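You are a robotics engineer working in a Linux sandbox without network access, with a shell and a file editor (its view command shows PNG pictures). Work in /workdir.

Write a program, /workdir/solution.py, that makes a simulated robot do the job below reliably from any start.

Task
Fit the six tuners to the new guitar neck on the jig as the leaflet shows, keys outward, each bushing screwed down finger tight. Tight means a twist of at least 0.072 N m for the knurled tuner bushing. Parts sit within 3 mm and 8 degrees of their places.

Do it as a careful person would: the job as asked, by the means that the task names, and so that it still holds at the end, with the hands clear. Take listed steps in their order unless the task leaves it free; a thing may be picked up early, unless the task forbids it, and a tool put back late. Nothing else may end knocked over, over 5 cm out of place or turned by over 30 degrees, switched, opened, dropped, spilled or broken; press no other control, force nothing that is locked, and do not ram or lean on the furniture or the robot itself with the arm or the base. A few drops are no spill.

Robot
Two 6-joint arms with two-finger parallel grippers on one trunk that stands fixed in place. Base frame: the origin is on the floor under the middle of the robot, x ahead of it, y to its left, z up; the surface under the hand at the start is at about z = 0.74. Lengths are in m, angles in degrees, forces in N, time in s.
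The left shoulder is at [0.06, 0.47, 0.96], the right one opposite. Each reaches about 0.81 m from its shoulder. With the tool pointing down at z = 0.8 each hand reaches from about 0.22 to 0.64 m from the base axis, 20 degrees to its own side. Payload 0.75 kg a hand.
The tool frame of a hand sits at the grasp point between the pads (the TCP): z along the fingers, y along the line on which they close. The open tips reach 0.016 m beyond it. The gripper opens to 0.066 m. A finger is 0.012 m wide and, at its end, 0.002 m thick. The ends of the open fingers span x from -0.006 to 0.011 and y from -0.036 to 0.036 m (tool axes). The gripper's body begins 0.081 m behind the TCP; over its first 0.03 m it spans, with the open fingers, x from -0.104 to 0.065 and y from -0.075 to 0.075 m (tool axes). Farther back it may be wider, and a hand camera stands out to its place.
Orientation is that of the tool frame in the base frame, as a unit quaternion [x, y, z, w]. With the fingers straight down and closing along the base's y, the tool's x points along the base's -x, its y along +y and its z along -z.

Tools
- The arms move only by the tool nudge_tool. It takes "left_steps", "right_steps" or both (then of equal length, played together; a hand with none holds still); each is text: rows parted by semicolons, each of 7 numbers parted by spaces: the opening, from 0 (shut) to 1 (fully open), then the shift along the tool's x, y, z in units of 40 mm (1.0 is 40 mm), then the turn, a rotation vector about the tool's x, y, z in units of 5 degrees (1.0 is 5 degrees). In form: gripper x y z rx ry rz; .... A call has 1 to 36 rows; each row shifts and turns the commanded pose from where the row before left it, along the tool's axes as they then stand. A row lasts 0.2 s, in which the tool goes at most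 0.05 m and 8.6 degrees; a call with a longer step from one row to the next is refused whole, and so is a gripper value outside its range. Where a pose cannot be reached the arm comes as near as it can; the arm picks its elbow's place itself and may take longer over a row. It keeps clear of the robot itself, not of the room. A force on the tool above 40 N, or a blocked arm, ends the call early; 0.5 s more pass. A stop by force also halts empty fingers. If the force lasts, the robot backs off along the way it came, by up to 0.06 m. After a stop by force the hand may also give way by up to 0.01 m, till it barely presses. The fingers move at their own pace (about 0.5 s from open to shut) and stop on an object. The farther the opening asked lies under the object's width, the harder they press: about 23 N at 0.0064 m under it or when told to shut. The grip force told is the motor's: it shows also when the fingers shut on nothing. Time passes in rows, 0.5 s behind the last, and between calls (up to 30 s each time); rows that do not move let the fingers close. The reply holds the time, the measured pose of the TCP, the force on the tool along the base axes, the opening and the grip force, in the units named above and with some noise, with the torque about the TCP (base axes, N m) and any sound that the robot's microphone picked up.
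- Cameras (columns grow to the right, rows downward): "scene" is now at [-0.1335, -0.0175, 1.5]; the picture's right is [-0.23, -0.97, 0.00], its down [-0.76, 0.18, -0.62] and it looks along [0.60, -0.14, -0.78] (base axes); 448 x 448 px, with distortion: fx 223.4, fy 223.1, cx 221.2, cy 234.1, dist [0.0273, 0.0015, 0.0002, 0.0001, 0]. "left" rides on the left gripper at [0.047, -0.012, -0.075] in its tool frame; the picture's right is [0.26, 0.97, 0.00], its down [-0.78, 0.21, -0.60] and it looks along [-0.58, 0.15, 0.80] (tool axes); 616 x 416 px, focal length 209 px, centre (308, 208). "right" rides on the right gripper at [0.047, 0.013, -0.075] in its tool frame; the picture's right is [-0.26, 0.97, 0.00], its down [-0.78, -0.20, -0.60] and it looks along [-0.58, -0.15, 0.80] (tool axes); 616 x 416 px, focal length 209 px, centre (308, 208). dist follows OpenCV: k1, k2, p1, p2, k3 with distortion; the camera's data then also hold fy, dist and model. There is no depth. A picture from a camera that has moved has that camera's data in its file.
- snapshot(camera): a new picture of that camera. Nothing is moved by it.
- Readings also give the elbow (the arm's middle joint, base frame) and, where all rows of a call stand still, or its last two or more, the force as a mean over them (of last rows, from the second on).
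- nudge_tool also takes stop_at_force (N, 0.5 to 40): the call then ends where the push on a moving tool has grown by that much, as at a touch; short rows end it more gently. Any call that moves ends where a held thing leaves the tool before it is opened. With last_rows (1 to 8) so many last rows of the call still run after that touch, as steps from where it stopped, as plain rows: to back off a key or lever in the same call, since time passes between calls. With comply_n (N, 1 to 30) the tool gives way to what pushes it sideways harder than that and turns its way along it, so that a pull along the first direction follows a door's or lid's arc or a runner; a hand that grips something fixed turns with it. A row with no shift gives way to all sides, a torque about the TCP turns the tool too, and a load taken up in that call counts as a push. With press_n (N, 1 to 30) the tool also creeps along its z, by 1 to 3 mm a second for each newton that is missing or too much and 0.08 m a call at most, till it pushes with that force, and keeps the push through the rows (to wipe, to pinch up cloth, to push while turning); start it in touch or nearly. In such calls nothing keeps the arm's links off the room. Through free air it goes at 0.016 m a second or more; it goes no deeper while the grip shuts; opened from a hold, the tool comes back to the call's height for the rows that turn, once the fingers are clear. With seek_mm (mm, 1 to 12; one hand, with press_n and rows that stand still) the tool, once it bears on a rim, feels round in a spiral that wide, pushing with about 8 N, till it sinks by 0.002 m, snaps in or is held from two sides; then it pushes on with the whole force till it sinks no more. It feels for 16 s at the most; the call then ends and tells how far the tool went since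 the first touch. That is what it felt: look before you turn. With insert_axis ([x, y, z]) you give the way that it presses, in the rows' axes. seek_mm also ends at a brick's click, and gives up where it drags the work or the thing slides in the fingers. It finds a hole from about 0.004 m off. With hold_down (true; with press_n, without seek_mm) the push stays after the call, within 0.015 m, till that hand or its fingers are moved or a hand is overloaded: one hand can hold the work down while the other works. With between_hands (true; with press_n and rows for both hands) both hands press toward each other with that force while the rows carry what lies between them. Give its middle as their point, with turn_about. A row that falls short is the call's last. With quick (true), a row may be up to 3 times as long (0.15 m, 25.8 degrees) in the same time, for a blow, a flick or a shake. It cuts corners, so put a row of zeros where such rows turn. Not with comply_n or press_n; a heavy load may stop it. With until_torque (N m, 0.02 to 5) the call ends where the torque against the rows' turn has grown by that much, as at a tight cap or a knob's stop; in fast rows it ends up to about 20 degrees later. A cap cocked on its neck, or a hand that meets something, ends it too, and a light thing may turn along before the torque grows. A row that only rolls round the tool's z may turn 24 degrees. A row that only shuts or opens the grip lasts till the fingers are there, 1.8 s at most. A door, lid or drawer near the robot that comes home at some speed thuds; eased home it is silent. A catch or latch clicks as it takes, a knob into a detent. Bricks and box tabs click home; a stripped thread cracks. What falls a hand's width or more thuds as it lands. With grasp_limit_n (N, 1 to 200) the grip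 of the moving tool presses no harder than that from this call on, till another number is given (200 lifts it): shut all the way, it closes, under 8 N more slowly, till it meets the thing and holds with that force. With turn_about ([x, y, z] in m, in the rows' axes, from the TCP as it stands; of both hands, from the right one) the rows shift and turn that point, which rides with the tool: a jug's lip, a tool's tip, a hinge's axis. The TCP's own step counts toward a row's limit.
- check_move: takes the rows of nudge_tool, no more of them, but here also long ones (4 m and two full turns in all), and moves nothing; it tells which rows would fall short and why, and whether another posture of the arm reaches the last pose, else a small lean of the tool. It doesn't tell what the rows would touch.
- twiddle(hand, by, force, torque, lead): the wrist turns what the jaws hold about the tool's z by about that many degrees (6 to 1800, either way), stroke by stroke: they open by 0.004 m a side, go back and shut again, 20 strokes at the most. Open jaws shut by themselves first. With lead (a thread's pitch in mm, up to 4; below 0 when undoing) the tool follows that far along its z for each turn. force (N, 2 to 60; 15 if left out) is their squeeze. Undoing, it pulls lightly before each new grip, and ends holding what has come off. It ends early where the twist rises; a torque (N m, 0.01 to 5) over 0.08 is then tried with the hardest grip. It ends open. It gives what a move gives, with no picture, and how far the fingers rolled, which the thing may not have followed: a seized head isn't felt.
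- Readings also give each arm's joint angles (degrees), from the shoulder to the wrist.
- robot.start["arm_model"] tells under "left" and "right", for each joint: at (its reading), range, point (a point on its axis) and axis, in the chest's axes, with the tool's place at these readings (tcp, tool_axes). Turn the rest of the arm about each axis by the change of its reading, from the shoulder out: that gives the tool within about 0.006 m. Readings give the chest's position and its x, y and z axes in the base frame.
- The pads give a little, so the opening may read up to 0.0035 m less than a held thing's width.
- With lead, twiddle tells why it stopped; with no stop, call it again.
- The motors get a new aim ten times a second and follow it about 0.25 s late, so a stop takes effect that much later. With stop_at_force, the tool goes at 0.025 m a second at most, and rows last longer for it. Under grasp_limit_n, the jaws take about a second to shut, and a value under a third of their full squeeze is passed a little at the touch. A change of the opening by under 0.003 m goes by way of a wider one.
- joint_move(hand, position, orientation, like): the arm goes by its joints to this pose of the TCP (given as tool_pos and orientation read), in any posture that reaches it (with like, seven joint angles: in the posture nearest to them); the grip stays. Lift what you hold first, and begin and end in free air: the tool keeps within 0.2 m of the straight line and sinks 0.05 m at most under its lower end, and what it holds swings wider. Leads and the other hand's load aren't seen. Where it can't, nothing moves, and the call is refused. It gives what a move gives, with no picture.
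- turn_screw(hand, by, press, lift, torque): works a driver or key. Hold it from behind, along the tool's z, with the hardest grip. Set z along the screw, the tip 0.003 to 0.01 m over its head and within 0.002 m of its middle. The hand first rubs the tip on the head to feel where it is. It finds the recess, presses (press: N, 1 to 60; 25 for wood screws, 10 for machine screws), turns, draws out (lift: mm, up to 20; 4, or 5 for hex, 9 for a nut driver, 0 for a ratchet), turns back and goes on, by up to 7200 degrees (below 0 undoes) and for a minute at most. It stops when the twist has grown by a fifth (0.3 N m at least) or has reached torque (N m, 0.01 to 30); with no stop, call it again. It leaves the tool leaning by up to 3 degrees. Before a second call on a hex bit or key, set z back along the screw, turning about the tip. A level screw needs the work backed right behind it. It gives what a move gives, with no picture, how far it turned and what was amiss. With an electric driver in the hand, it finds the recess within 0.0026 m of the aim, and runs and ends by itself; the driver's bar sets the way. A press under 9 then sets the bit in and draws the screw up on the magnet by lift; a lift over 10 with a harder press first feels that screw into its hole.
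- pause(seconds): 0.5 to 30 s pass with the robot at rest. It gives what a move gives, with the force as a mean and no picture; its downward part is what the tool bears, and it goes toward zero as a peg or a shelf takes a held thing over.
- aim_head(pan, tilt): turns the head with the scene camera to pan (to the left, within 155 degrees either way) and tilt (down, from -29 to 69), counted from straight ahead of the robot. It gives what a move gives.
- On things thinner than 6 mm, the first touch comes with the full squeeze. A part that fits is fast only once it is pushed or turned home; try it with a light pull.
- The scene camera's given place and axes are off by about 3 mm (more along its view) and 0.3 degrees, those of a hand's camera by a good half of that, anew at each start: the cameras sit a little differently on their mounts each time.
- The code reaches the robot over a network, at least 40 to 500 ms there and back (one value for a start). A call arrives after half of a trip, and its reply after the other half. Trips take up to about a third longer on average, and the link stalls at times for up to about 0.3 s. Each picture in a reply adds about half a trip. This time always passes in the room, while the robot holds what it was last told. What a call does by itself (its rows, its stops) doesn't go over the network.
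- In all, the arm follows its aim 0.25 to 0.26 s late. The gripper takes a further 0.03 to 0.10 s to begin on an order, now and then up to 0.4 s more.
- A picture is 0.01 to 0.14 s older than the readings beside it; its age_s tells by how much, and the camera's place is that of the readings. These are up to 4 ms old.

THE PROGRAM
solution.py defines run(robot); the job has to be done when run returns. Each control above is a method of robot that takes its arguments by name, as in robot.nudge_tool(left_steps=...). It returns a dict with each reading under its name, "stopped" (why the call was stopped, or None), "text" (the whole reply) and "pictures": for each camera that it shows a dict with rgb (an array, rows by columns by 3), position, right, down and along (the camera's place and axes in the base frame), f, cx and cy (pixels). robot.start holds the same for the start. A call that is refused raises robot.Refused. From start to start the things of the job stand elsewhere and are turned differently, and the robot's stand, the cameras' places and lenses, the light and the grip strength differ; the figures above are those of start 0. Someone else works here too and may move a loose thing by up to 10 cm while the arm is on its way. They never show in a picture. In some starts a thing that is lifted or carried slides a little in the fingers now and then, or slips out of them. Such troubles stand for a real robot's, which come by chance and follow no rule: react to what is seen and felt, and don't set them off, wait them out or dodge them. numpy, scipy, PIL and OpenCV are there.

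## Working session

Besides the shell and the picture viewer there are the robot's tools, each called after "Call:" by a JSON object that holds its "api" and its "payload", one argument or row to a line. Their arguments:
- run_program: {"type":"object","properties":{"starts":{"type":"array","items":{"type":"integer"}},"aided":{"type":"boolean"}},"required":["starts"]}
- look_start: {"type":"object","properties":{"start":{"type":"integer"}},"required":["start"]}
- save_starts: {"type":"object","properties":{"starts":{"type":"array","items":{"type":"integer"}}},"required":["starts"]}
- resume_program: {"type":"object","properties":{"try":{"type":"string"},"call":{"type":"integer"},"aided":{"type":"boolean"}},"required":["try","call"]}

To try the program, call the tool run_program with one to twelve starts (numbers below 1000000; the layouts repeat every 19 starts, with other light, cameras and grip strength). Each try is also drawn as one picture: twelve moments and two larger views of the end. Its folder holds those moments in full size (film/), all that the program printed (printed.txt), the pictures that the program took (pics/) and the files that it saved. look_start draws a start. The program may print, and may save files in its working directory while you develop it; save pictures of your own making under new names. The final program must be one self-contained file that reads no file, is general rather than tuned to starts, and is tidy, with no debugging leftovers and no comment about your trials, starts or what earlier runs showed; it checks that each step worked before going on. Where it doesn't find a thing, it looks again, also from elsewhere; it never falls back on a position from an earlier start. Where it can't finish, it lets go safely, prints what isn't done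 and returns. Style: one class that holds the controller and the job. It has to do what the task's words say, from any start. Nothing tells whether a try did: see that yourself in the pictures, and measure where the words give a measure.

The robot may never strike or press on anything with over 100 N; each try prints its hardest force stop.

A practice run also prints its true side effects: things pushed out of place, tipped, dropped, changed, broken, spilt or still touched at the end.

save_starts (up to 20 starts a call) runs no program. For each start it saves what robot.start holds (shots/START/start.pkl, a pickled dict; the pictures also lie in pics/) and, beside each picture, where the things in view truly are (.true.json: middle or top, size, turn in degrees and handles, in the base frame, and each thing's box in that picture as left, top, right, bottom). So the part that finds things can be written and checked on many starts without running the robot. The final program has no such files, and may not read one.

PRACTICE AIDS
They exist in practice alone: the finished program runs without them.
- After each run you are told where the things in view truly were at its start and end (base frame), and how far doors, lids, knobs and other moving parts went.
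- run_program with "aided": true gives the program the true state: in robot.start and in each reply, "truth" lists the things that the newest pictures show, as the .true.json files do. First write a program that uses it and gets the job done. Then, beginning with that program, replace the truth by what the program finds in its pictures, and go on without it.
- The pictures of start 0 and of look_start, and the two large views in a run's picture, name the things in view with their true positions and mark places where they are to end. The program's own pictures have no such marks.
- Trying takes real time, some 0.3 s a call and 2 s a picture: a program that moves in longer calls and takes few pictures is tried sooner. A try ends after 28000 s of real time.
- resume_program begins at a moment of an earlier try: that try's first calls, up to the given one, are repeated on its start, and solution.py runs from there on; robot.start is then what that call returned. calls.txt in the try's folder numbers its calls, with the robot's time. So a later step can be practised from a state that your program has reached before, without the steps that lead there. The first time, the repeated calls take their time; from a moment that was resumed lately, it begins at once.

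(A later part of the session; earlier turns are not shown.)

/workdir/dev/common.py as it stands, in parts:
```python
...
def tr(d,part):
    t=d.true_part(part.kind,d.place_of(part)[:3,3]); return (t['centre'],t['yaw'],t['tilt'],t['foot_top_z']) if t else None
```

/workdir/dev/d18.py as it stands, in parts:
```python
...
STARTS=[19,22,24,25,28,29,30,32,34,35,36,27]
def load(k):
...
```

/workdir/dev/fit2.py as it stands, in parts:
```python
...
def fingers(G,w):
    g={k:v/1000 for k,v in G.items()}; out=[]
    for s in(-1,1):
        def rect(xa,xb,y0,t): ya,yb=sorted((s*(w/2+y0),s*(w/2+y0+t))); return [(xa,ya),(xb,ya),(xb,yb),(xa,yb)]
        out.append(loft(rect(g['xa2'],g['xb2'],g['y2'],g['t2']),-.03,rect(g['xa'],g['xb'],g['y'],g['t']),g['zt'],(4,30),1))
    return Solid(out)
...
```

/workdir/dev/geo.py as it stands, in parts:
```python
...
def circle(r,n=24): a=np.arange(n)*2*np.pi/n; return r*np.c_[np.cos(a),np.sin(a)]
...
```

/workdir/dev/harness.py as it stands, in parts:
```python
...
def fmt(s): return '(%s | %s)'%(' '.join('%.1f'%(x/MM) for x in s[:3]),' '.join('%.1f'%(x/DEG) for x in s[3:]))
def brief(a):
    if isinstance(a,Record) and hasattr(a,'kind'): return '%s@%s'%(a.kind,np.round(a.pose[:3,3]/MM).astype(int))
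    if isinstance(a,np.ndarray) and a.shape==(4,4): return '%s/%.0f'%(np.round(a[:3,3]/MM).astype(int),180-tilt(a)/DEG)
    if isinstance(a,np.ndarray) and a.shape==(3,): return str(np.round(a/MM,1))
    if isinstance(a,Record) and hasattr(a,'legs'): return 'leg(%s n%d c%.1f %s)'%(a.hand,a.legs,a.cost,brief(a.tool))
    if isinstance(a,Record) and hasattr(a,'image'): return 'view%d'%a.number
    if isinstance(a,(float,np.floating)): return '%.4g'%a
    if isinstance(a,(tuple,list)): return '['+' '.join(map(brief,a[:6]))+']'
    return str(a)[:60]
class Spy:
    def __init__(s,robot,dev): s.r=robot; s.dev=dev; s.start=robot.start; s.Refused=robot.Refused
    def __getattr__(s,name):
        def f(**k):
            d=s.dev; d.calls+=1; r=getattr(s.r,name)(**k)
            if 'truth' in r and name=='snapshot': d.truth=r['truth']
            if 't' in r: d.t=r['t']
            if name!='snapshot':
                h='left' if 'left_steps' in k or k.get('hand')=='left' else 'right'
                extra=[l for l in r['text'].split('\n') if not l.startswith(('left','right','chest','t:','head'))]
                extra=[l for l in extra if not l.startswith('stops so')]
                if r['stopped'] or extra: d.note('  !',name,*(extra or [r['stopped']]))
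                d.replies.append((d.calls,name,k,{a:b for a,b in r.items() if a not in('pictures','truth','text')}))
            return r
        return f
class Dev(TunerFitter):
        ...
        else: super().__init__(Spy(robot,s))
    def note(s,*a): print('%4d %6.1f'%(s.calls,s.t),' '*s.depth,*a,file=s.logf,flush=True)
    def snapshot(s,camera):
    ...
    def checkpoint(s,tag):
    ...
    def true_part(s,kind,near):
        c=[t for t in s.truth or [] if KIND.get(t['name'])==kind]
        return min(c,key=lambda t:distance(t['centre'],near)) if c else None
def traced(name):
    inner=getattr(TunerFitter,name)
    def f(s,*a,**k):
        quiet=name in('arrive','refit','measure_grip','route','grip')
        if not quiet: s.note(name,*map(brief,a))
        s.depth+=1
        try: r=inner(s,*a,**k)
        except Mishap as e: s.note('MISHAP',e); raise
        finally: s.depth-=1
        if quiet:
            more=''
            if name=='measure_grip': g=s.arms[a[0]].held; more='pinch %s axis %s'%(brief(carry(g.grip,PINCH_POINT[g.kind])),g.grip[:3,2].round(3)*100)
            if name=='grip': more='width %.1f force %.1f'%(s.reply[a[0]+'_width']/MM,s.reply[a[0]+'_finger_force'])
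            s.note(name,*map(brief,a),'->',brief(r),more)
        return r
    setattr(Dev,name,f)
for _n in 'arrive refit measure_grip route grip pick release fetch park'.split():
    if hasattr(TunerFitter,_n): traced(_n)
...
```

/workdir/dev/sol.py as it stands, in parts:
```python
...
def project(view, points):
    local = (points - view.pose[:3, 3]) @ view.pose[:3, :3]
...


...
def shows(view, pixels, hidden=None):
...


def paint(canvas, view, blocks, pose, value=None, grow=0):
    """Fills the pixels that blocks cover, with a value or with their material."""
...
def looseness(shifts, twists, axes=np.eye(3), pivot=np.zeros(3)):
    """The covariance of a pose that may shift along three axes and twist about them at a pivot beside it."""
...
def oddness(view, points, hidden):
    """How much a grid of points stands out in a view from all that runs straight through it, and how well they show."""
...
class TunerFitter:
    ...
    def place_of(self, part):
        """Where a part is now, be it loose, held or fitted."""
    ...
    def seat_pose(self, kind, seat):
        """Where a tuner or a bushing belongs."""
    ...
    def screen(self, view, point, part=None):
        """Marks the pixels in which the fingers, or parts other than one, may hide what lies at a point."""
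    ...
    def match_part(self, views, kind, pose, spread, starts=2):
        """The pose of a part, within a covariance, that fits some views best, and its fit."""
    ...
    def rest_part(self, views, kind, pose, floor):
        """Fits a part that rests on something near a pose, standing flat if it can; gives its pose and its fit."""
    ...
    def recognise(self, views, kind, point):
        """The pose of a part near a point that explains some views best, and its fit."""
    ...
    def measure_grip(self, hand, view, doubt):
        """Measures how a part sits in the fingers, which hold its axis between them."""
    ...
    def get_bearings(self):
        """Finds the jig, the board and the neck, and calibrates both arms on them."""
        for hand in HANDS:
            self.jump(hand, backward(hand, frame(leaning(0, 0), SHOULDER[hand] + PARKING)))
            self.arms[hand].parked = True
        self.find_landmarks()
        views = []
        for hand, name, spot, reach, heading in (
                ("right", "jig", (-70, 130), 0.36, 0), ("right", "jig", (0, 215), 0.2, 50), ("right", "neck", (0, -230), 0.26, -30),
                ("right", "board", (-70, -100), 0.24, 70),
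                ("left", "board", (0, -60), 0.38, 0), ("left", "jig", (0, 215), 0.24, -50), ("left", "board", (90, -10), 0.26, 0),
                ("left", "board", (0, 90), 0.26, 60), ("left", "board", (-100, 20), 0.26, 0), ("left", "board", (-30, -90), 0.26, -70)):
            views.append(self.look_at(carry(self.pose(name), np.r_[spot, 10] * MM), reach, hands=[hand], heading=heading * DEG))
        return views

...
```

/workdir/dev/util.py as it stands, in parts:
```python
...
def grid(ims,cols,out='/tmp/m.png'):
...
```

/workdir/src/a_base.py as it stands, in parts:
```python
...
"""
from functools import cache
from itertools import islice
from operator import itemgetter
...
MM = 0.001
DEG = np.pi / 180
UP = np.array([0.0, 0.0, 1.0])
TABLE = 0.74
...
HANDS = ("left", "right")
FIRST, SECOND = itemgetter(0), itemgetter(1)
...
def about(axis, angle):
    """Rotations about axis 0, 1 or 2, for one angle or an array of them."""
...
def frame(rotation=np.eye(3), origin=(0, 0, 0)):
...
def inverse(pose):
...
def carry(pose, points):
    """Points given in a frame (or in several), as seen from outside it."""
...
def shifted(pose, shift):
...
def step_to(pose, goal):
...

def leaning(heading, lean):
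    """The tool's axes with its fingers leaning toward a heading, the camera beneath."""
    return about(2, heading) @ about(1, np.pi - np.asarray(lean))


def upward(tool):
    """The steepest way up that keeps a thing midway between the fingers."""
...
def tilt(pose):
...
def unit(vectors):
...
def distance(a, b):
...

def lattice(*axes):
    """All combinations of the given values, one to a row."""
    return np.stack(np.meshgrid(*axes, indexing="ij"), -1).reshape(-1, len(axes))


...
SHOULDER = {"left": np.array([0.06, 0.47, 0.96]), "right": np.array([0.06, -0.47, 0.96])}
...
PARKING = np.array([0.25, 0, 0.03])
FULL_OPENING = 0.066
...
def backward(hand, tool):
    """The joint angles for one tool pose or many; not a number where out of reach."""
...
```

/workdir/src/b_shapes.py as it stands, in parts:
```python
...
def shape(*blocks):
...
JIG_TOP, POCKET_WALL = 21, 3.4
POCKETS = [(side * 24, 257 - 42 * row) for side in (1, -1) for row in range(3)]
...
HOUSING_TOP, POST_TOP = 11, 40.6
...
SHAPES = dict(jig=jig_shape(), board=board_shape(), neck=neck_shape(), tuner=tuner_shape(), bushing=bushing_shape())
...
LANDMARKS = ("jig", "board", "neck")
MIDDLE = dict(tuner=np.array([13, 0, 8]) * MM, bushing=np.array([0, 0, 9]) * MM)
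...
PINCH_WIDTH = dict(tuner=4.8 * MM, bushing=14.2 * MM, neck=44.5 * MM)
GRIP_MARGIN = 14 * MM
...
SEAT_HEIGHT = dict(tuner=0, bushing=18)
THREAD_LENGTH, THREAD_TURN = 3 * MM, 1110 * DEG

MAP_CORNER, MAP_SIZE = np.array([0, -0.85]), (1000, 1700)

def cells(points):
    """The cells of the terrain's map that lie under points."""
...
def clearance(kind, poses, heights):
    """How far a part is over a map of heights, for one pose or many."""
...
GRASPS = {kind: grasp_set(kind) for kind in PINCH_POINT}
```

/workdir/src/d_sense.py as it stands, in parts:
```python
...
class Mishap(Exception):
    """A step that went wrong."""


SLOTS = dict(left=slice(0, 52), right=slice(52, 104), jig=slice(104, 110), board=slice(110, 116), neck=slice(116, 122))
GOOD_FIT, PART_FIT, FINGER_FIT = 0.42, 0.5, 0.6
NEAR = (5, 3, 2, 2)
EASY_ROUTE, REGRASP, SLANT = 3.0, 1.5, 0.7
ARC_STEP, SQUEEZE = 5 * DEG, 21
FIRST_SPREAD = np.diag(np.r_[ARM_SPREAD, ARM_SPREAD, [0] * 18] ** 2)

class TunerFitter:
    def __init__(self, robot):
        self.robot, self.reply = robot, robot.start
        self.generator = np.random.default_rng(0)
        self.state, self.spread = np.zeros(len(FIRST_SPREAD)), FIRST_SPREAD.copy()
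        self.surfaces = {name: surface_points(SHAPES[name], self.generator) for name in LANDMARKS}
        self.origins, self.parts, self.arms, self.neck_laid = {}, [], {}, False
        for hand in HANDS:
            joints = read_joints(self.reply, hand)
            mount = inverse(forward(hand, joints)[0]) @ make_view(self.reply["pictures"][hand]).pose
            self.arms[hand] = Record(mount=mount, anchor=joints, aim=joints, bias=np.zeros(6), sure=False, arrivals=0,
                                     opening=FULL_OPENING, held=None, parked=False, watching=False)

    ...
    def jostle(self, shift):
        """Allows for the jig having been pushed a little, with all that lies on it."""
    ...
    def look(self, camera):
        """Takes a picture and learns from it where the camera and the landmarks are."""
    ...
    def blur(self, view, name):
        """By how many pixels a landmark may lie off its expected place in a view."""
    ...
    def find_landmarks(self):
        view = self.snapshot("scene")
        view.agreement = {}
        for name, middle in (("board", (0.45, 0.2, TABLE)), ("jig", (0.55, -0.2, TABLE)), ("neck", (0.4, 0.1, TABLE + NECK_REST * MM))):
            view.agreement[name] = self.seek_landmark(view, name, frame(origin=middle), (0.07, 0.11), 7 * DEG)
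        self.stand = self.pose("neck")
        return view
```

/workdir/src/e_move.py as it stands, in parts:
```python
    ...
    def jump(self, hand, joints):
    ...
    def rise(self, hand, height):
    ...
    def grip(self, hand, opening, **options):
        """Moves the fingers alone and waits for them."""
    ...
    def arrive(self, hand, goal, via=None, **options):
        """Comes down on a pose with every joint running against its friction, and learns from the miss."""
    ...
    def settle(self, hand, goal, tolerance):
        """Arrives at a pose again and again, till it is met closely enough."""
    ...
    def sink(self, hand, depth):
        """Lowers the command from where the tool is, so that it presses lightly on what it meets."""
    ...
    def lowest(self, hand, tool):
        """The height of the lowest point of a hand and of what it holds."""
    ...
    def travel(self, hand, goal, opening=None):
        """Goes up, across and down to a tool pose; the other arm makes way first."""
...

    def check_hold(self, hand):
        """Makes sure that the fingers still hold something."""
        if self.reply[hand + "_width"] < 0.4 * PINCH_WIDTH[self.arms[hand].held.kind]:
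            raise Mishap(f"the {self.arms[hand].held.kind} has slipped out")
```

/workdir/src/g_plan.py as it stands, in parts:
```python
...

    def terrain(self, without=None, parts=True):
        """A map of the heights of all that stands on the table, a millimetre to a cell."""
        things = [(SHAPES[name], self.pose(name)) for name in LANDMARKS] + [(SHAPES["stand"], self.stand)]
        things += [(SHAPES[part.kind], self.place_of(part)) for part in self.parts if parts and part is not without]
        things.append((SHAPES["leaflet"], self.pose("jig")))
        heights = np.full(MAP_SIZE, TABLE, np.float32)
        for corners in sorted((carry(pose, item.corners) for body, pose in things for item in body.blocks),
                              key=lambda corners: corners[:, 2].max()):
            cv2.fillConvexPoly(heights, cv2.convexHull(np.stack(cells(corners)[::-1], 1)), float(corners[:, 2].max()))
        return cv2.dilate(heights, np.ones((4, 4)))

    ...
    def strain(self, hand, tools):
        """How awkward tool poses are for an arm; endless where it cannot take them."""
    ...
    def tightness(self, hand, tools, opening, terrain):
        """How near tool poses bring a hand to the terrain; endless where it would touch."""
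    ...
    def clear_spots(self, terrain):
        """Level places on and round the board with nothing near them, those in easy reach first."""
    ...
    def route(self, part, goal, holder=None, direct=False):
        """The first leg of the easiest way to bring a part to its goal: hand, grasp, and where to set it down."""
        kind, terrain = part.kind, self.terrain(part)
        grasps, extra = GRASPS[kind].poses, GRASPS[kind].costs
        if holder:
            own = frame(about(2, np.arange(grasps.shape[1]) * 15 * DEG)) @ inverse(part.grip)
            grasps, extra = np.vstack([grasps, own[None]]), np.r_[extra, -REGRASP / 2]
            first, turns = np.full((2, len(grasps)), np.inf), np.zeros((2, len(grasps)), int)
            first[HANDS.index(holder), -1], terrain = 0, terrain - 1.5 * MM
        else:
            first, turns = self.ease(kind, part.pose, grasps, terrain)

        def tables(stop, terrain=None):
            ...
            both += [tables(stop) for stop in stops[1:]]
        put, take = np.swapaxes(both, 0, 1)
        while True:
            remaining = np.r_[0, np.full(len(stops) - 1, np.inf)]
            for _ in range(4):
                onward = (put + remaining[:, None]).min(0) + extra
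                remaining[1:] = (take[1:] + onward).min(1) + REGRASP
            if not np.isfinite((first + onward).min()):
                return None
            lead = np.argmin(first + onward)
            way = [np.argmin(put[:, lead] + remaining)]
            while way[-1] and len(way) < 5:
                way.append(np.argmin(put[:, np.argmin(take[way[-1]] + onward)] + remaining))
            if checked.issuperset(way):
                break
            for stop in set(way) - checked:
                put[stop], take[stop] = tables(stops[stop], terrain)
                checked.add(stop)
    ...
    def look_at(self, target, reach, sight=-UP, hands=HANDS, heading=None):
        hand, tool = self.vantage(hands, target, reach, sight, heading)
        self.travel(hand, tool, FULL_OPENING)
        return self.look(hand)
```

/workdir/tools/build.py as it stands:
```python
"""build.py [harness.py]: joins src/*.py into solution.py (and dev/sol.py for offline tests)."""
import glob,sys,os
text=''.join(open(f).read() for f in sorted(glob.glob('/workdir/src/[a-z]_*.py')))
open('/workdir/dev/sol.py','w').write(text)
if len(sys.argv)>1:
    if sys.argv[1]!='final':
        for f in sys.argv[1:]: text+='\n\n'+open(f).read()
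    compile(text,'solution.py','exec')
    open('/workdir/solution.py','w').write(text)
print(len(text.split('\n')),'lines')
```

```bash
cd /workdir
cat > src/h_job.py <<'E'

    # ------------------------------------------------------------ searching

    def get_bearings(self):
        """Finds the jig, the board and the neck, and calibrates both arms on them."""
        for hand in HANDS:
            self.jump(hand, backward(hand, frame(leaning(0, 0), SHOULDER[hand] + PARKING)))
            self.arms[hand].parked = True
        self.find_landmarks()
        self.forget(self.pose("board")[:3, 3])
        for hand, name, spot, reach, heading in FIRST_LOOKS:
            self.stand = self.pose("neck")
            self.look_at(carry(self.pose(name), np.r_[spot, 10] * MM), reach, hands=[hand], heading=heading * DEG)

    def forget(self, near):
        """Begins the search anew, from a place outward."""
        odd, seen = np.zeros((2,) + SEARCH_GRID.shape[:2])
        self.search = Record(odd=odd, seen=seen, near=near, leads=[], spots=[])

    def ground(self):
        """A grid of points just over the surfaces on which parts may lie."""
        points = carry(self.pose("jig"), SEARCH_GRID)
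        points[..., 2] = self.terrain(parts=False)[cells(points)] + 7 * MM
        return points

    def scan(self, view):
        """Adds what stands out in a view to the search, leaving out the things that are known."""
        known, neck, points = view.hidden.copy(), 0 * view.hidden, self.ground()
        for body, pose in self.things():
            paint(known, view, [item for item in body.blocks + body.patches if np.ptp(item.corners, axis=0).max() < 38 * MM],
                  pose, 1, grow=2)
        paint(neck, view, SHAPES["neck"].blocks, self.pose("neck"), 1)
        odd, seen = oddness(view, points, known)
        seen *= shows(view, project(view, points), neck) | (points[..., 2] > TABLE + 45 * MM)
        self.search.odd += odd * seen
        self.search.seen += seen

    def follow_lead(self):
        """Inspects the place that stands out most, or else looks where it has not; tells whether either is left."""
        search, points = self.search, self.ground()
        known = [carry(self.place_of(part), item.corners.mean(0)) for part in self.parts for item in SHAPES[part.kind].blocks]
        low = points[..., 2] < TABLE + 65 * MM
        scores = cv2.GaussianBlur(search.odd / (search.seen + 5) * low, (0, 0), 3) * clear_of(points, known + search.leads, 15 * MM)
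        blind = points[(cv2.blur(search.seen, (15, 15)) < 5) & low & clear_of(points, search.spots, 40 * MM)]
        if scores.max() > (0.24 if len(blind) else 0.12):
            search.leads.append(points.reshape(-1, 3)[scores.argmax()])
            self.inspect(search.leads[-1])
        elif len(blind):
            search.spots.append(blind[distance(blind, search.near).argmin()])
            self.look_at(search.spots[-1], 0.24, self.generator.normal(size=3) * 0.2 - UP)
        else:
            return False
        return True

    def inspect(self, point):
        """Looks at a place closely from two sides, and notes the part that lies there."""
        view = self.look_at(point, 0.13)
        views = [view, self.look_at(point, 0.13, unit((point - SHOULDER[view.camera]) * (1, 1, 0)) - UP, [view.camera])]
        for view in views:
            self.screen(view, point)
        pose, fit, kind = max(((*self.recognise(views, kind, point), kind) for kind in SURE_FIT), key=SECOND)
        middles = [carry(self.place_of(part), MIDDLE[part.kind]) for part in self.parts]
        if fit > SURE_FIT[kind] and all(distance(carry(pose, MIDDLE[kind]), middle) > 10 * MM for middle in middles):
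            self.parts.append(Record(kind=kind, pose=pose, seat=None, tight=False))

    def find_parts(self, *kinds):
        """Searches till six parts of these kinds are known, going over the table twice at most."""
        rounds = 0
        while rounds < 2 and any(sum(part.kind == kind for part in self.parts) < len(POCKETS) for kind in kinds):
            try:
                if not self.follow_lead():
                    self.forget(self.search.near)
                    rounds += 1
            except Mishap as mishap:
                self.complain(mishap)

    def lose(self, part):
        """Gives up what is known of a part and looks again where it was."""
        place = carry(self.place_of(part), MIDDLE[part.kind])
        self.parts = [other for other in self.parts if other is not part]
        for arm in self.arms.values():
            arm.held = None if arm.held is part else arm.held
        self.forget(place)

    # ------------------------------------------------------------ handling the small parts

    def hover(self, hand, tool):
        """A pose back from a grasp, from which the camera sees the part between the open fingers."""
        tools = shifted(tool, 25 * MM * (UP - tool[:3, 2]) + np.arange(0, 0.1, 0.005)[:, None] * UP)
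        return tools[np.isfinite(self.tightness(hand, shifted(tools, -5 * MM * UP), FULL_OPENING, self.terrain())).argmax()]

    def sight(self, hand, part):
        """Measures a loose part anew from where the hand is, and tells how far that has moved it."""
        view, before = self.look(hand), part.pose
        self.screen(view, before[:3, 3], part)
        pose, fit = self.rest_part([view], part.kind, before, self.terrain(parts=False))
        if fit < SURE_FIT[part.kind]:
            self.lose(part)
            raise Mishap(f"a {part.kind} is not where it was")
        part.pose = spun_like(pose, before) if part.kind == "bushing" else pose
        return distance(*(carry(pose, SHAPES[part.kind].corners) for pose in (before, part.pose))).max()

    def pick(self, part, leg, goal):
        """Takes a part from where it lies, and tells with which hand."""
        for _ in range(3):
            self.travel(leg.hand, self.hover(leg.hand, part.pose @ leg.grasp), FULL_OPENING)
            if self.sight(leg.hand, part) < 4 * MM:
                break
            leg = self.route(part, goal)
        hand, tool, width = leg.hand, part.pose @ leg.grasp, PINCH_WIDTH[part.kind]
        self.grip(hand, width + GRIP_MARGIN)
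        self.settle(hand, shifted(tool, 9 * MM * upward(tool)), 0.9 * MM)
        self.sink(hand, (self.tool(hand) - tool)[:3, 3] @ upward(tool) - 1.2 * MM)
        self.grip(hand, 0)
        part.grip, self.arms[hand].held = inverse(self.tool(hand)) @ part.pose, part
        if abs(self.reply[hand + "_width"] - width) > 3 * MM:
            self.release(hand)
            self.lose(part)
            raise Mishap(f"the fingers missed a {part.kind}")
        self.rise(hand, 22 * MM)
        self.check_grip(hand, 2)
        return hand

    def check_grip(self, hand, doubt):
        """Makes sure by touch and by sight that a part is held, and measures how."""
        self.check_hold(hand)
        view = self.look(hand)
        if all(self.measure_grip(hand, view, doubt * factor) < PART_FIT for factor in (1, 2.5, 4)):
            raise Mishap(f"the {self.arms[hand].held.kind} does not sit in the fingers as it should")

    def release(self, hand):
        part, opening = self.arms[hand].held, self.reply[hand + "_width"] + GRIP_MARGIN
        part.pose, self.arms[hand].held = self.place_of(part), None
        self.grip(hand, opening)
        self.rise(hand, 30 * MM)

    def lower(self, hand, floor):
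        """Sets down what a hand holds, from just over a floor, and lets go."""
        part, tool = self.arms[hand].held, self.tool(hand)
        gap = min(clearance(part.kind, self.place_of(part), floor), self.lowest(hand, tool) - floor[cells(tool[:3, 3])])
        self.arrive(hand, shifted(tool, (4 * MM - gap) * UP))
        self.sink(hand, self.tool(hand)[2, 3] - tool[2, 3] + gap + 1 * MM)
        self.release(hand)

    def set_down(self, hand, leg):
        """Leaves a part at a stop on its way, to take it again in another grasp."""
        part = self.arms[hand].held
        self.travel(hand, shifted(leg.tool, 15 * MM * UP))
        self.check_grip(hand, 1)
        self.lower(hand, self.terrain(part))
        part.pose = shifted(leg.rest, (carry(part.pose, MIDDLE[part.kind]) - carry(leg.rest, MIDDLE[part.kind])) * (1, 1, 0))

    def put_aside(self, hand):
        """Frees a hand after a mishap: what it still holds is set down in a clear place."""
        part = self.arms[hand].held
        if self.holds(hand):
            floor, tool = self.terrain(part), self.tool(hand)
            spots = self.clear_spots(floor)
            height = tool[2, 3] - self.lowest(hand, tool) + 20 * MM
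            tools = np.array([frame(about(2, angle * DEG) @ tool[:3, :3], spot + height * UP)
                              for spot in spots for angle in range(-90, 91, 30)])
            self.travel(hand, tools[self.strain(hand, tools).argmin()])
            self.lower(hand, floor)
        self.lose(part)

    def choose(self, kind, goal):
        """The loose part that is easiest to bring to a goal, and the first leg of its way."""
        self.find_parts(kind)
        loose = [part for part in self.parts if part.kind == kind and part.seat is None]
        for direct in (True, False):
            options = []
            for part in loose:
                with suppress(Mishap):
                    options.append((part, self.route(part, goal, direct=direct)))
            best = min(options, key=lambda option: option[1].cost, default=None)
            if best and (best[1].cost < EASY_ROUTE + REGRASP or not direct):
                return best
        for part in loose:
            self.lose(part)
        raise Mishap(f"no {kind} is within reach")

    def fit_one(self, kind, seat):
        """Brings a part one leg nearer to a seat, and into it if the grasp allows."""
        goal = shifted(self.seat_pose(kind, seat), RELEASE_HEIGHT[kind] * UP)
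        hand = self.pick(*self.choose(kind, goal), goal)
        part = self.arms[hand].held
        leg = self.route(part, goal, hand)
        if leg.legs > 1:
            self.set_down(hand, leg)
        else:
            self.insert(hand, leg.tool, seat)

    def insert(self, hand, tool, seat):
        """Lowers a tuner into its pocket or a bushing on to its post, trying again where it sits on the rim."""
        part = self.arms[hand].held
        kind = part.kind

        def over(height):
            pose = self.seat_pose(kind, seat)
            return shifted(spun_like(pose, tool @ part.grip) if kind == "bushing" else pose, height * UP) @ inverse(part.grip)

        def height():
            return (self.place_of(part) - self.seat_pose(kind, seat))[2, 3]

        rim = RIM_HEIGHT[kind]
        self.travel(hand, over(rim + 11 * MM))
        for attempt in range(8):
            self.check_grip(hand, 1)
            aside = np.r_[self.generator.normal(size=2), 0] * 0.15 * MM * max(attempt - 1, 0)
            self.settle(hand, shifted(over(rim + 3.5 * MM), aside), AIM[kind])
            self.sink(hand, height() - rim + 5.5 * MM)
            self.jostle(0.3 * MM)
            self.check_grip(hand, 1)
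            if height() < rim - 1.6 * MM:
                break
            self.rise(hand, 11 * MM)
        else:
            raise Mishap(f"a {kind} does not go in")
        while height() > RELEASE_HEIGHT[kind] + 2 * MM and attempt < 12:
            self.sink(hand, min(height() - RELEASE_HEIGHT[kind], 7 * MM))
            attempt += 1
        self.release(hand)
        part.seat = seat
        self.grip(hand, FULL_OPENING)
        self.check_seat(self.look(hand), part)

    def seated(self, view, part):
        """The pose in which a view shows a fitted part, and its fit."""
        pose = self.seat_pose(part.kind, part.seat)
        self.screen(view, pose[:3, 3], part)
        if self.neck_laid:
            paint(view.cover, view, SHAPES["neck"].blocks[:0], self.pose("neck"), 1)
        return self.match_part([view], part.kind, shifted(pose, (0, 0, 1.5 * MM)), looseness((0.6, 0.6, 2), (3, 3, 3)))

    def check_seat(self, view, part):
        """Makes sure that a part sits in its place."""
        pose, fit = self.seated(view, part)
        step = step_to(self.seat_pose(part.kind, part.seat), pose)
        if fit < PART_FIT or step[2] > SEAT_SLACK[part.kind] or tilt(pose) > 6 * DEG:
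            self.lose(part)
            raise Mishap(f"a {part.kind} does not sit in its place")

    def fit_all(self, kind):
        while True:
            taken = [part.seat for part in self.parts if part.kind == kind]
            free = [seat for seat in range(len(POCKETS)) if seat not in taken]
            if not free:
                return
            self.attempt(self.fit_one, kind, free[0])

    # ------------------------------------------------------------ the job

    def complain(self, mishap):
        """Tells of a mishap, and gives up after too many."""
        print(f"Mishap: {mishap}.")
        self.setbacks += 1
        self.patience -= 1
        if self.patience < 0:
            raise Defeat(mishap)

    def attempt(self, step, *arguments):
        """Tries a step; after a mishap, frees the hands so that it can be tried again."""
        try:
            step(*arguments)
            self.setbacks = 0
        except Mishap as mishap:
            self.complain(mishap)
            for hand in HANDS:
                if self.arms[hand].held:
                    self.attempt(self.put_aside, hand)
E
python - <<'E'
def sub(p,*pairs):
    s=open('/workdir/src/'+p).read()
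    for a,b in pairs:
        assert a in s,(p,a); s=s.replace(a,b)
    open('/workdir/src/'+p,'w').write(s)
sub('a_base.py',('from functools import cache\n','from contextlib import suppress\nfrom functools import cache\n'),
 ('def leaning(','''def spun_like(pose, other):
    """A pose turned about its own z, so as to be as like another as it can."""
    between = pose[:3, :3].T @ other[:3, :3]
    return pose @ frame(about(2, np.arctan2(between[1, 0] - between[0, 1], between[0, 0] + between[1, 1])))


def leaning('''),
 ('def lattice(','''def clear_of(points, places, radius):
    """Which points lie, seen from above, beyond a radius of all the places."""
    x, y = np.moveaxis(points[..., :2], -1, 0).astype(np.float32)
    clear = np.ones(x.shape, bool)
    for place in np.float32(places):
        clear &= (x - place[0]) ** 2 + (y - place[1]) ** 2 > radius ** 2
    return clear


def lattice('''))
sub('b_shapes.py',('THREAD_LENGTH, THREAD_TURN','''RIM_HEIGHT = dict(tuner=POCKET_WALL * MM, bushing=(POST_TOP - SEAT_HEIGHT["bushing"]) * MM)
RELEASE_HEIGHT = dict(tuner=0, bushing=7 * MM)
SEAT_SLACK = dict(tuner=2 * MM, bushing=5.5 * MM)
AIM = dict(tuner=0.4 * MM, bushing=0.6 * MM)
THREAD_LENGTH, THREAD_TURN'''),
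 ('MAP_CORNER, MAP_SIZE','''SEARCH_GRID = lattice(np.arange(-0.272, 0.16, 0.0015), np.arange(-0.33, 0.75, 0.0015), [0]).reshape(288, -1, 3)
MAP_CORNER, MAP_SIZE'''))
sub('d_sense.py',('''    """A step that went wrong."""
''','''    """A step that went wrong."""


class Defeat(Exception):
    """One mishap too many."""
'''),('FINGER_FIT = 0.42, 0.5, 0.6','FINGER_FIT = 0.42, 0.5, 0.75\nSURE_FIT = dict(tuner=0.5, bushing=0.62)'),
 ('FIRST_SPREAD =','''FIRST_LOOKS = (("right", "jig", (-70, 130), 0.36, 0), ("right", "jig", (0, 215), 0.2, 50), ("right", "neck", (0, -230), 0.26, -30),
               ("right", "board", (-70, -100), 0.24, 70), ("left", "board", (0, -60), 0.38, 0), ("left", "jig", (0, 215), 0.24, -50),
               ("left", "board", (90, -10), 0.26, 0), ("left", "board", (0, 90), 0.26, 60), ("left", "board", (-100, 20), 0.26, 0),
               ("left", "board", (-30, -90), 0.26, -70))
FIRST_SPREAD ='''),
 ("[], {}, False\n","[], {}, False\n        self.stand, self.search, self.setbacks, self.patience = None, None, 0, 25\n"),
 ("        self.stand = self.pose(\"neck\")\n",""))
sub('e_move.py',('''    def check_hold(self, hand):
        """Makes sure that the fingers still hold something."""
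        if self.reply[hand + "_width"] < 0.4 * PINCH_WIDTH[self.arms[hand].held.kind]:
''','''    def holds(self, hand):
        return self.reply[hand + "_width"] > 0.4 * PINCH_WIDTH[self.arms[hand].held.kind]

    def check_hold(self, hand):
        if not self.holds(hand):
'''))
sub('g_plan.py',('''    def terrain(self''','''    def things(self):
        """The shapes and poses of the landmarks and of the parts."""
        return [(SHAPES[name], self.pose(name)) for name in LANDMARKS] + [(SHAPES[part.kind], self.place_of(part)) for part in self.parts]

    def terrain(self'''),
 ("                return None\n","                raise Mishap(f\"there is no way to take a {kind} to its place\")\n"),
 ("        return self.look(hand)\n","        view = self.look(hand)\n        self.scan(view)\n        return view\n"),
 ("grasps, extra = GRASPS[kind].poses, GRASPS[kind].costs\n","grasps = GRASPS[kind].poses\n        extra = GRASPS[kind].costs + self.generator.uniform(0, 0.4 * min(self.setbacks, 3), len(grasps))\n"))
E
python - <<'E'
p='/workdir/dev/harness.py'; s=open(p).read()
s=s.replace("quiet=name in('arrive','refit','measure_grip','route','grip')","quiet=name in('arrive','sight','measure_grip','route','grip','recognise','rest_part','seated')\n        t0=time.process_time()")
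s=s.replace("except Mishap as e: s.note('MISHAP',e); raise","except Mishap as e:\n            if not hasattr(e,'told'): e.told=1; s.note('MISHAP',name,e)\n            raise")
s=s.replace("            s.note(name,*map(brief,a),'->',brief(r),more)","""            if name=='seated': more=fmt(step_to(s.seat_pose(a[1].kind,a[1].seat),r[0]))+' truth '+s.tr(a[1])
            if name=='sight': more=brief(a[1].pose)+' truth '+s.tr(a[1])
            if name=='route': more='%.1fs'%(time.process_time()-t0)
            if name!='rest_part' or len(a[0])==1: s.note(name,*map(brief,a),'->',brief(r),more)""")
s=s.replace("'arrive refit measure_grip route grip pick release fetch park'","'arrive sight measure_grip route grip pick release park inspect recognise rest_part seated fit_one insert set_down put_aside lose forget lay_neck screw_down sink'")
s=s.replace("def traced(name):","""    def tr(s,part):
        t=s.true_part(part.kind,carry(s.place_of(part),MIDDLE[part.kind])); return '%s yaw %s tilt %s z %s'%(t['centre'],t['yaw'],t['tilt'],t['foot_top_z']) if t else '-'
def traced(name):""")
s=s.replace("return '%s@%s'%(a.kind,np.round(a.pose[:3,3]/MM).astype(int))","return '%s@%s/%.0f'%(a.kind,np.round(a.pose[:3,3]/MM).astype(int),tilt(a.pose)/DEG)")
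s=s.replace("    def note(s,*a): print('%4d %6.1f'%(s.calls,s.t)","    def note(s,*a): print('%4d %4.0f %4.0f'%(s.calls,s.t,time.time()-T0)").replace("class Spy:","T0=time.time()\nclass Spy:")
open(p,'w').write(s)
E
cat > dev/x10.py <<'E'
def experiment(d):
    d.get_bearings(); d.find_parts('tuner','bushing'); d.note('PARTS',*map(brief,d.parts)); d.checkpoint('parts'); d.patience=8
    d.fit_all('tuner'); d.checkpoint('tuners')
E
python tools/build.py dev/harness.py dev/x10.py; cd dev; cat > t16.py <<'E'
from d18 import *
ims=[]
for k in STARTS[:6]:
    R,f,P=load(k); f.forget(f.pose('board')[:3,3]); t=time.time()
    for n in range(2,12): f.scan(R.view(n))
    pts=f.ground(); S,W=f.search.odd,f.search.seen; low=pts[...,2]<TABLE+.065
    m=cv2.GaussianBlur(S/(W+5)*low,(0,0),3); print(k,time.time()-t,sorted(round(float(m[distance(pts[...,:2],p.centre[:2])<(.02 if p.kind=='tuner' else .008)].max()),2) for p in P),(m*clear_of(pts,[p.centre for p in P],.035)).max())
    im=cv2.applyColorMap((m*400).clip(0,255).astype(np.uint8),cv2.COLORMAP_TURBO)[...,::-1].copy(); im[(cv2.blur(W,(15,15))<5)&low]=100
    for p in P:
        i,j=np.unravel_index(distance(pts[...,:2],p.centre[:2]).argmin(),m.shape); cv2.circle(im,(int(j),int(i)),20 if p.kind=='tuner' else 10,(255,255,255),1)
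    ims.append(im)
grid(ims,2)
E
python t16.py
```

```text
1935 lines
19 1.7607884407043457 [0.37, 0.43, 0.63, 0.64, 0.65, 0.65, 0.67, 0.68, 0.69, 0.69, 0.73, 0.74] 0.34870752948099737
22 1.4890084266662598 [0.07, 0.32, 0.46, 0.53, 0.63, 0.67, 0.67, 0.67, 0.67, 0.67, 0.72, 0.76] 0.4382673807834953
24 1.449556827545166 [0.48, 0.65, 0.66, 0.67, 0.68, 0.68, 0.68, 0.69, 0.73, 0.74, 0.75, 0.79] 0.305345321563748
25 1.4080896377563477 [0.38, 0.51, 0.53, 0.62, 0.62, 0.66, 0.66, 0.68, 0.75, 0.78, 0.81, 0.84] 0.21170539758845408
28 1.3944549560546875 [0.39, 0.41, 0.46, 0.52, 0.52, 0.57, 0.65, 0.68, 0.68, 0.69, 0.69, 0.72] 0.30563714601698355
29 1.2344789505004883 [0.44, 0.44, 0.54, 0.56, 0.58, 0.6, 0.64, 0.65, 0.67, 0.67, 0.69, 0.8] 0.4605542465885594
```

View /tmp/m.png

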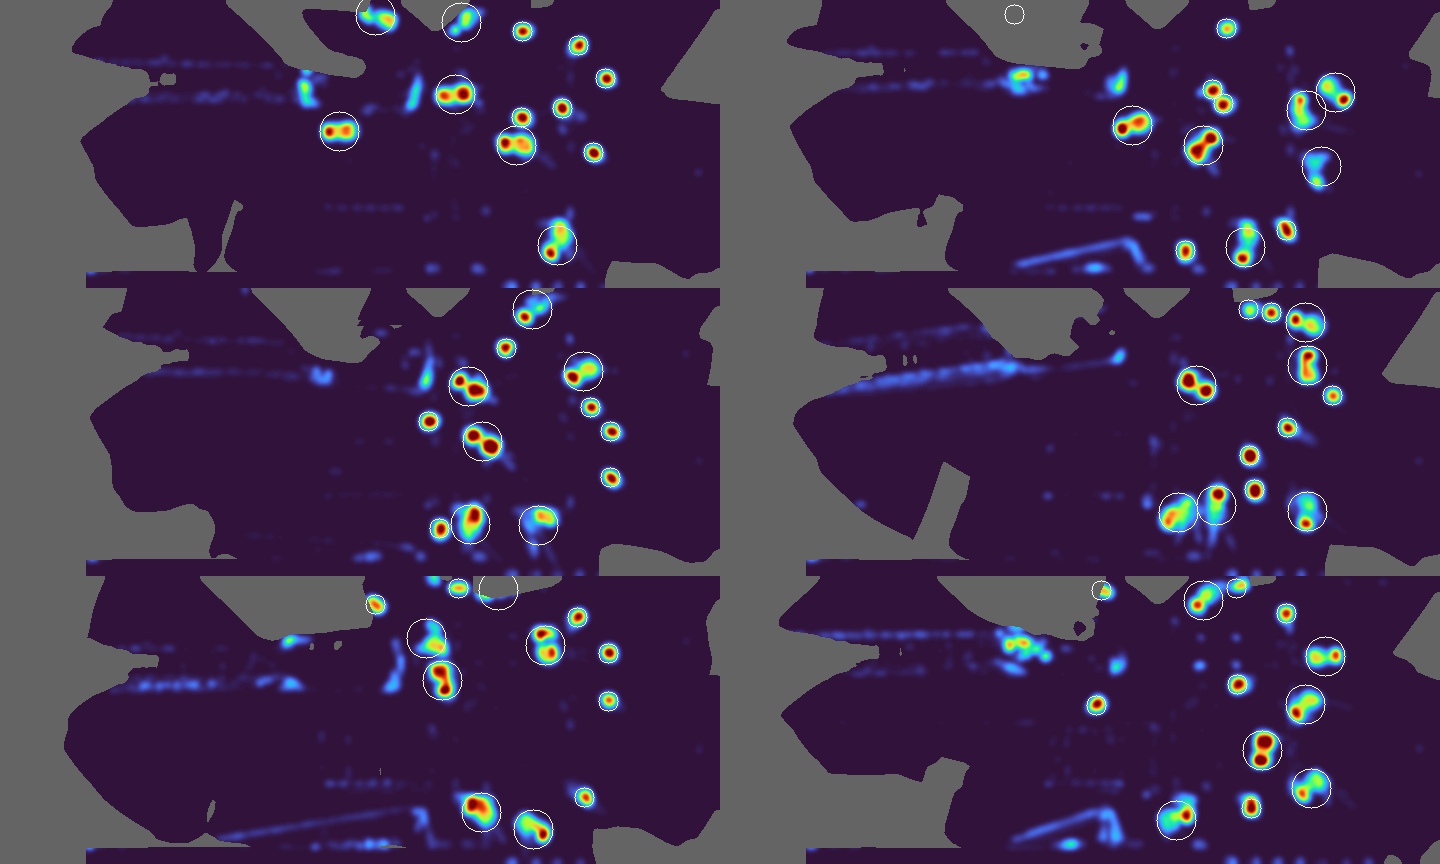

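```bash
cd /workdir && python - <<'E'
p='/workdir/src/h_job.py'; s=open(p).read()
s=s.replace('''        low = points[..., 2] < TABLE + 65 * MM
        scores = cv2.GaussianBlur(search.odd / (search.seen + 5) * low, (0, 0), 3) * clear_of(points, known + search.leads, 15 * MM)
        blind = points[(cv2.blur(search.seen, (15, 15)) < 5) & low &''','''        likely = np.interp(points[..., 2] - TABLE, [0.03, 0.045, 0.065, 0.066], [1, 0.5, 0.5, 0])
        scores = cv2.GaussianBlur(search.odd / (search.seen + 5) * likely, (0, 0), 3) * clear_of(points, known + search.leads, 15 * MM)
        blind = points[(cv2.blur(search.seen, (15, 15)) < 5) & (likely > 0) &''')
open(p,'w').write(s)
E
python tools/build.py dev/harness.py dev/x10.py
```

```text
1935 lines
```

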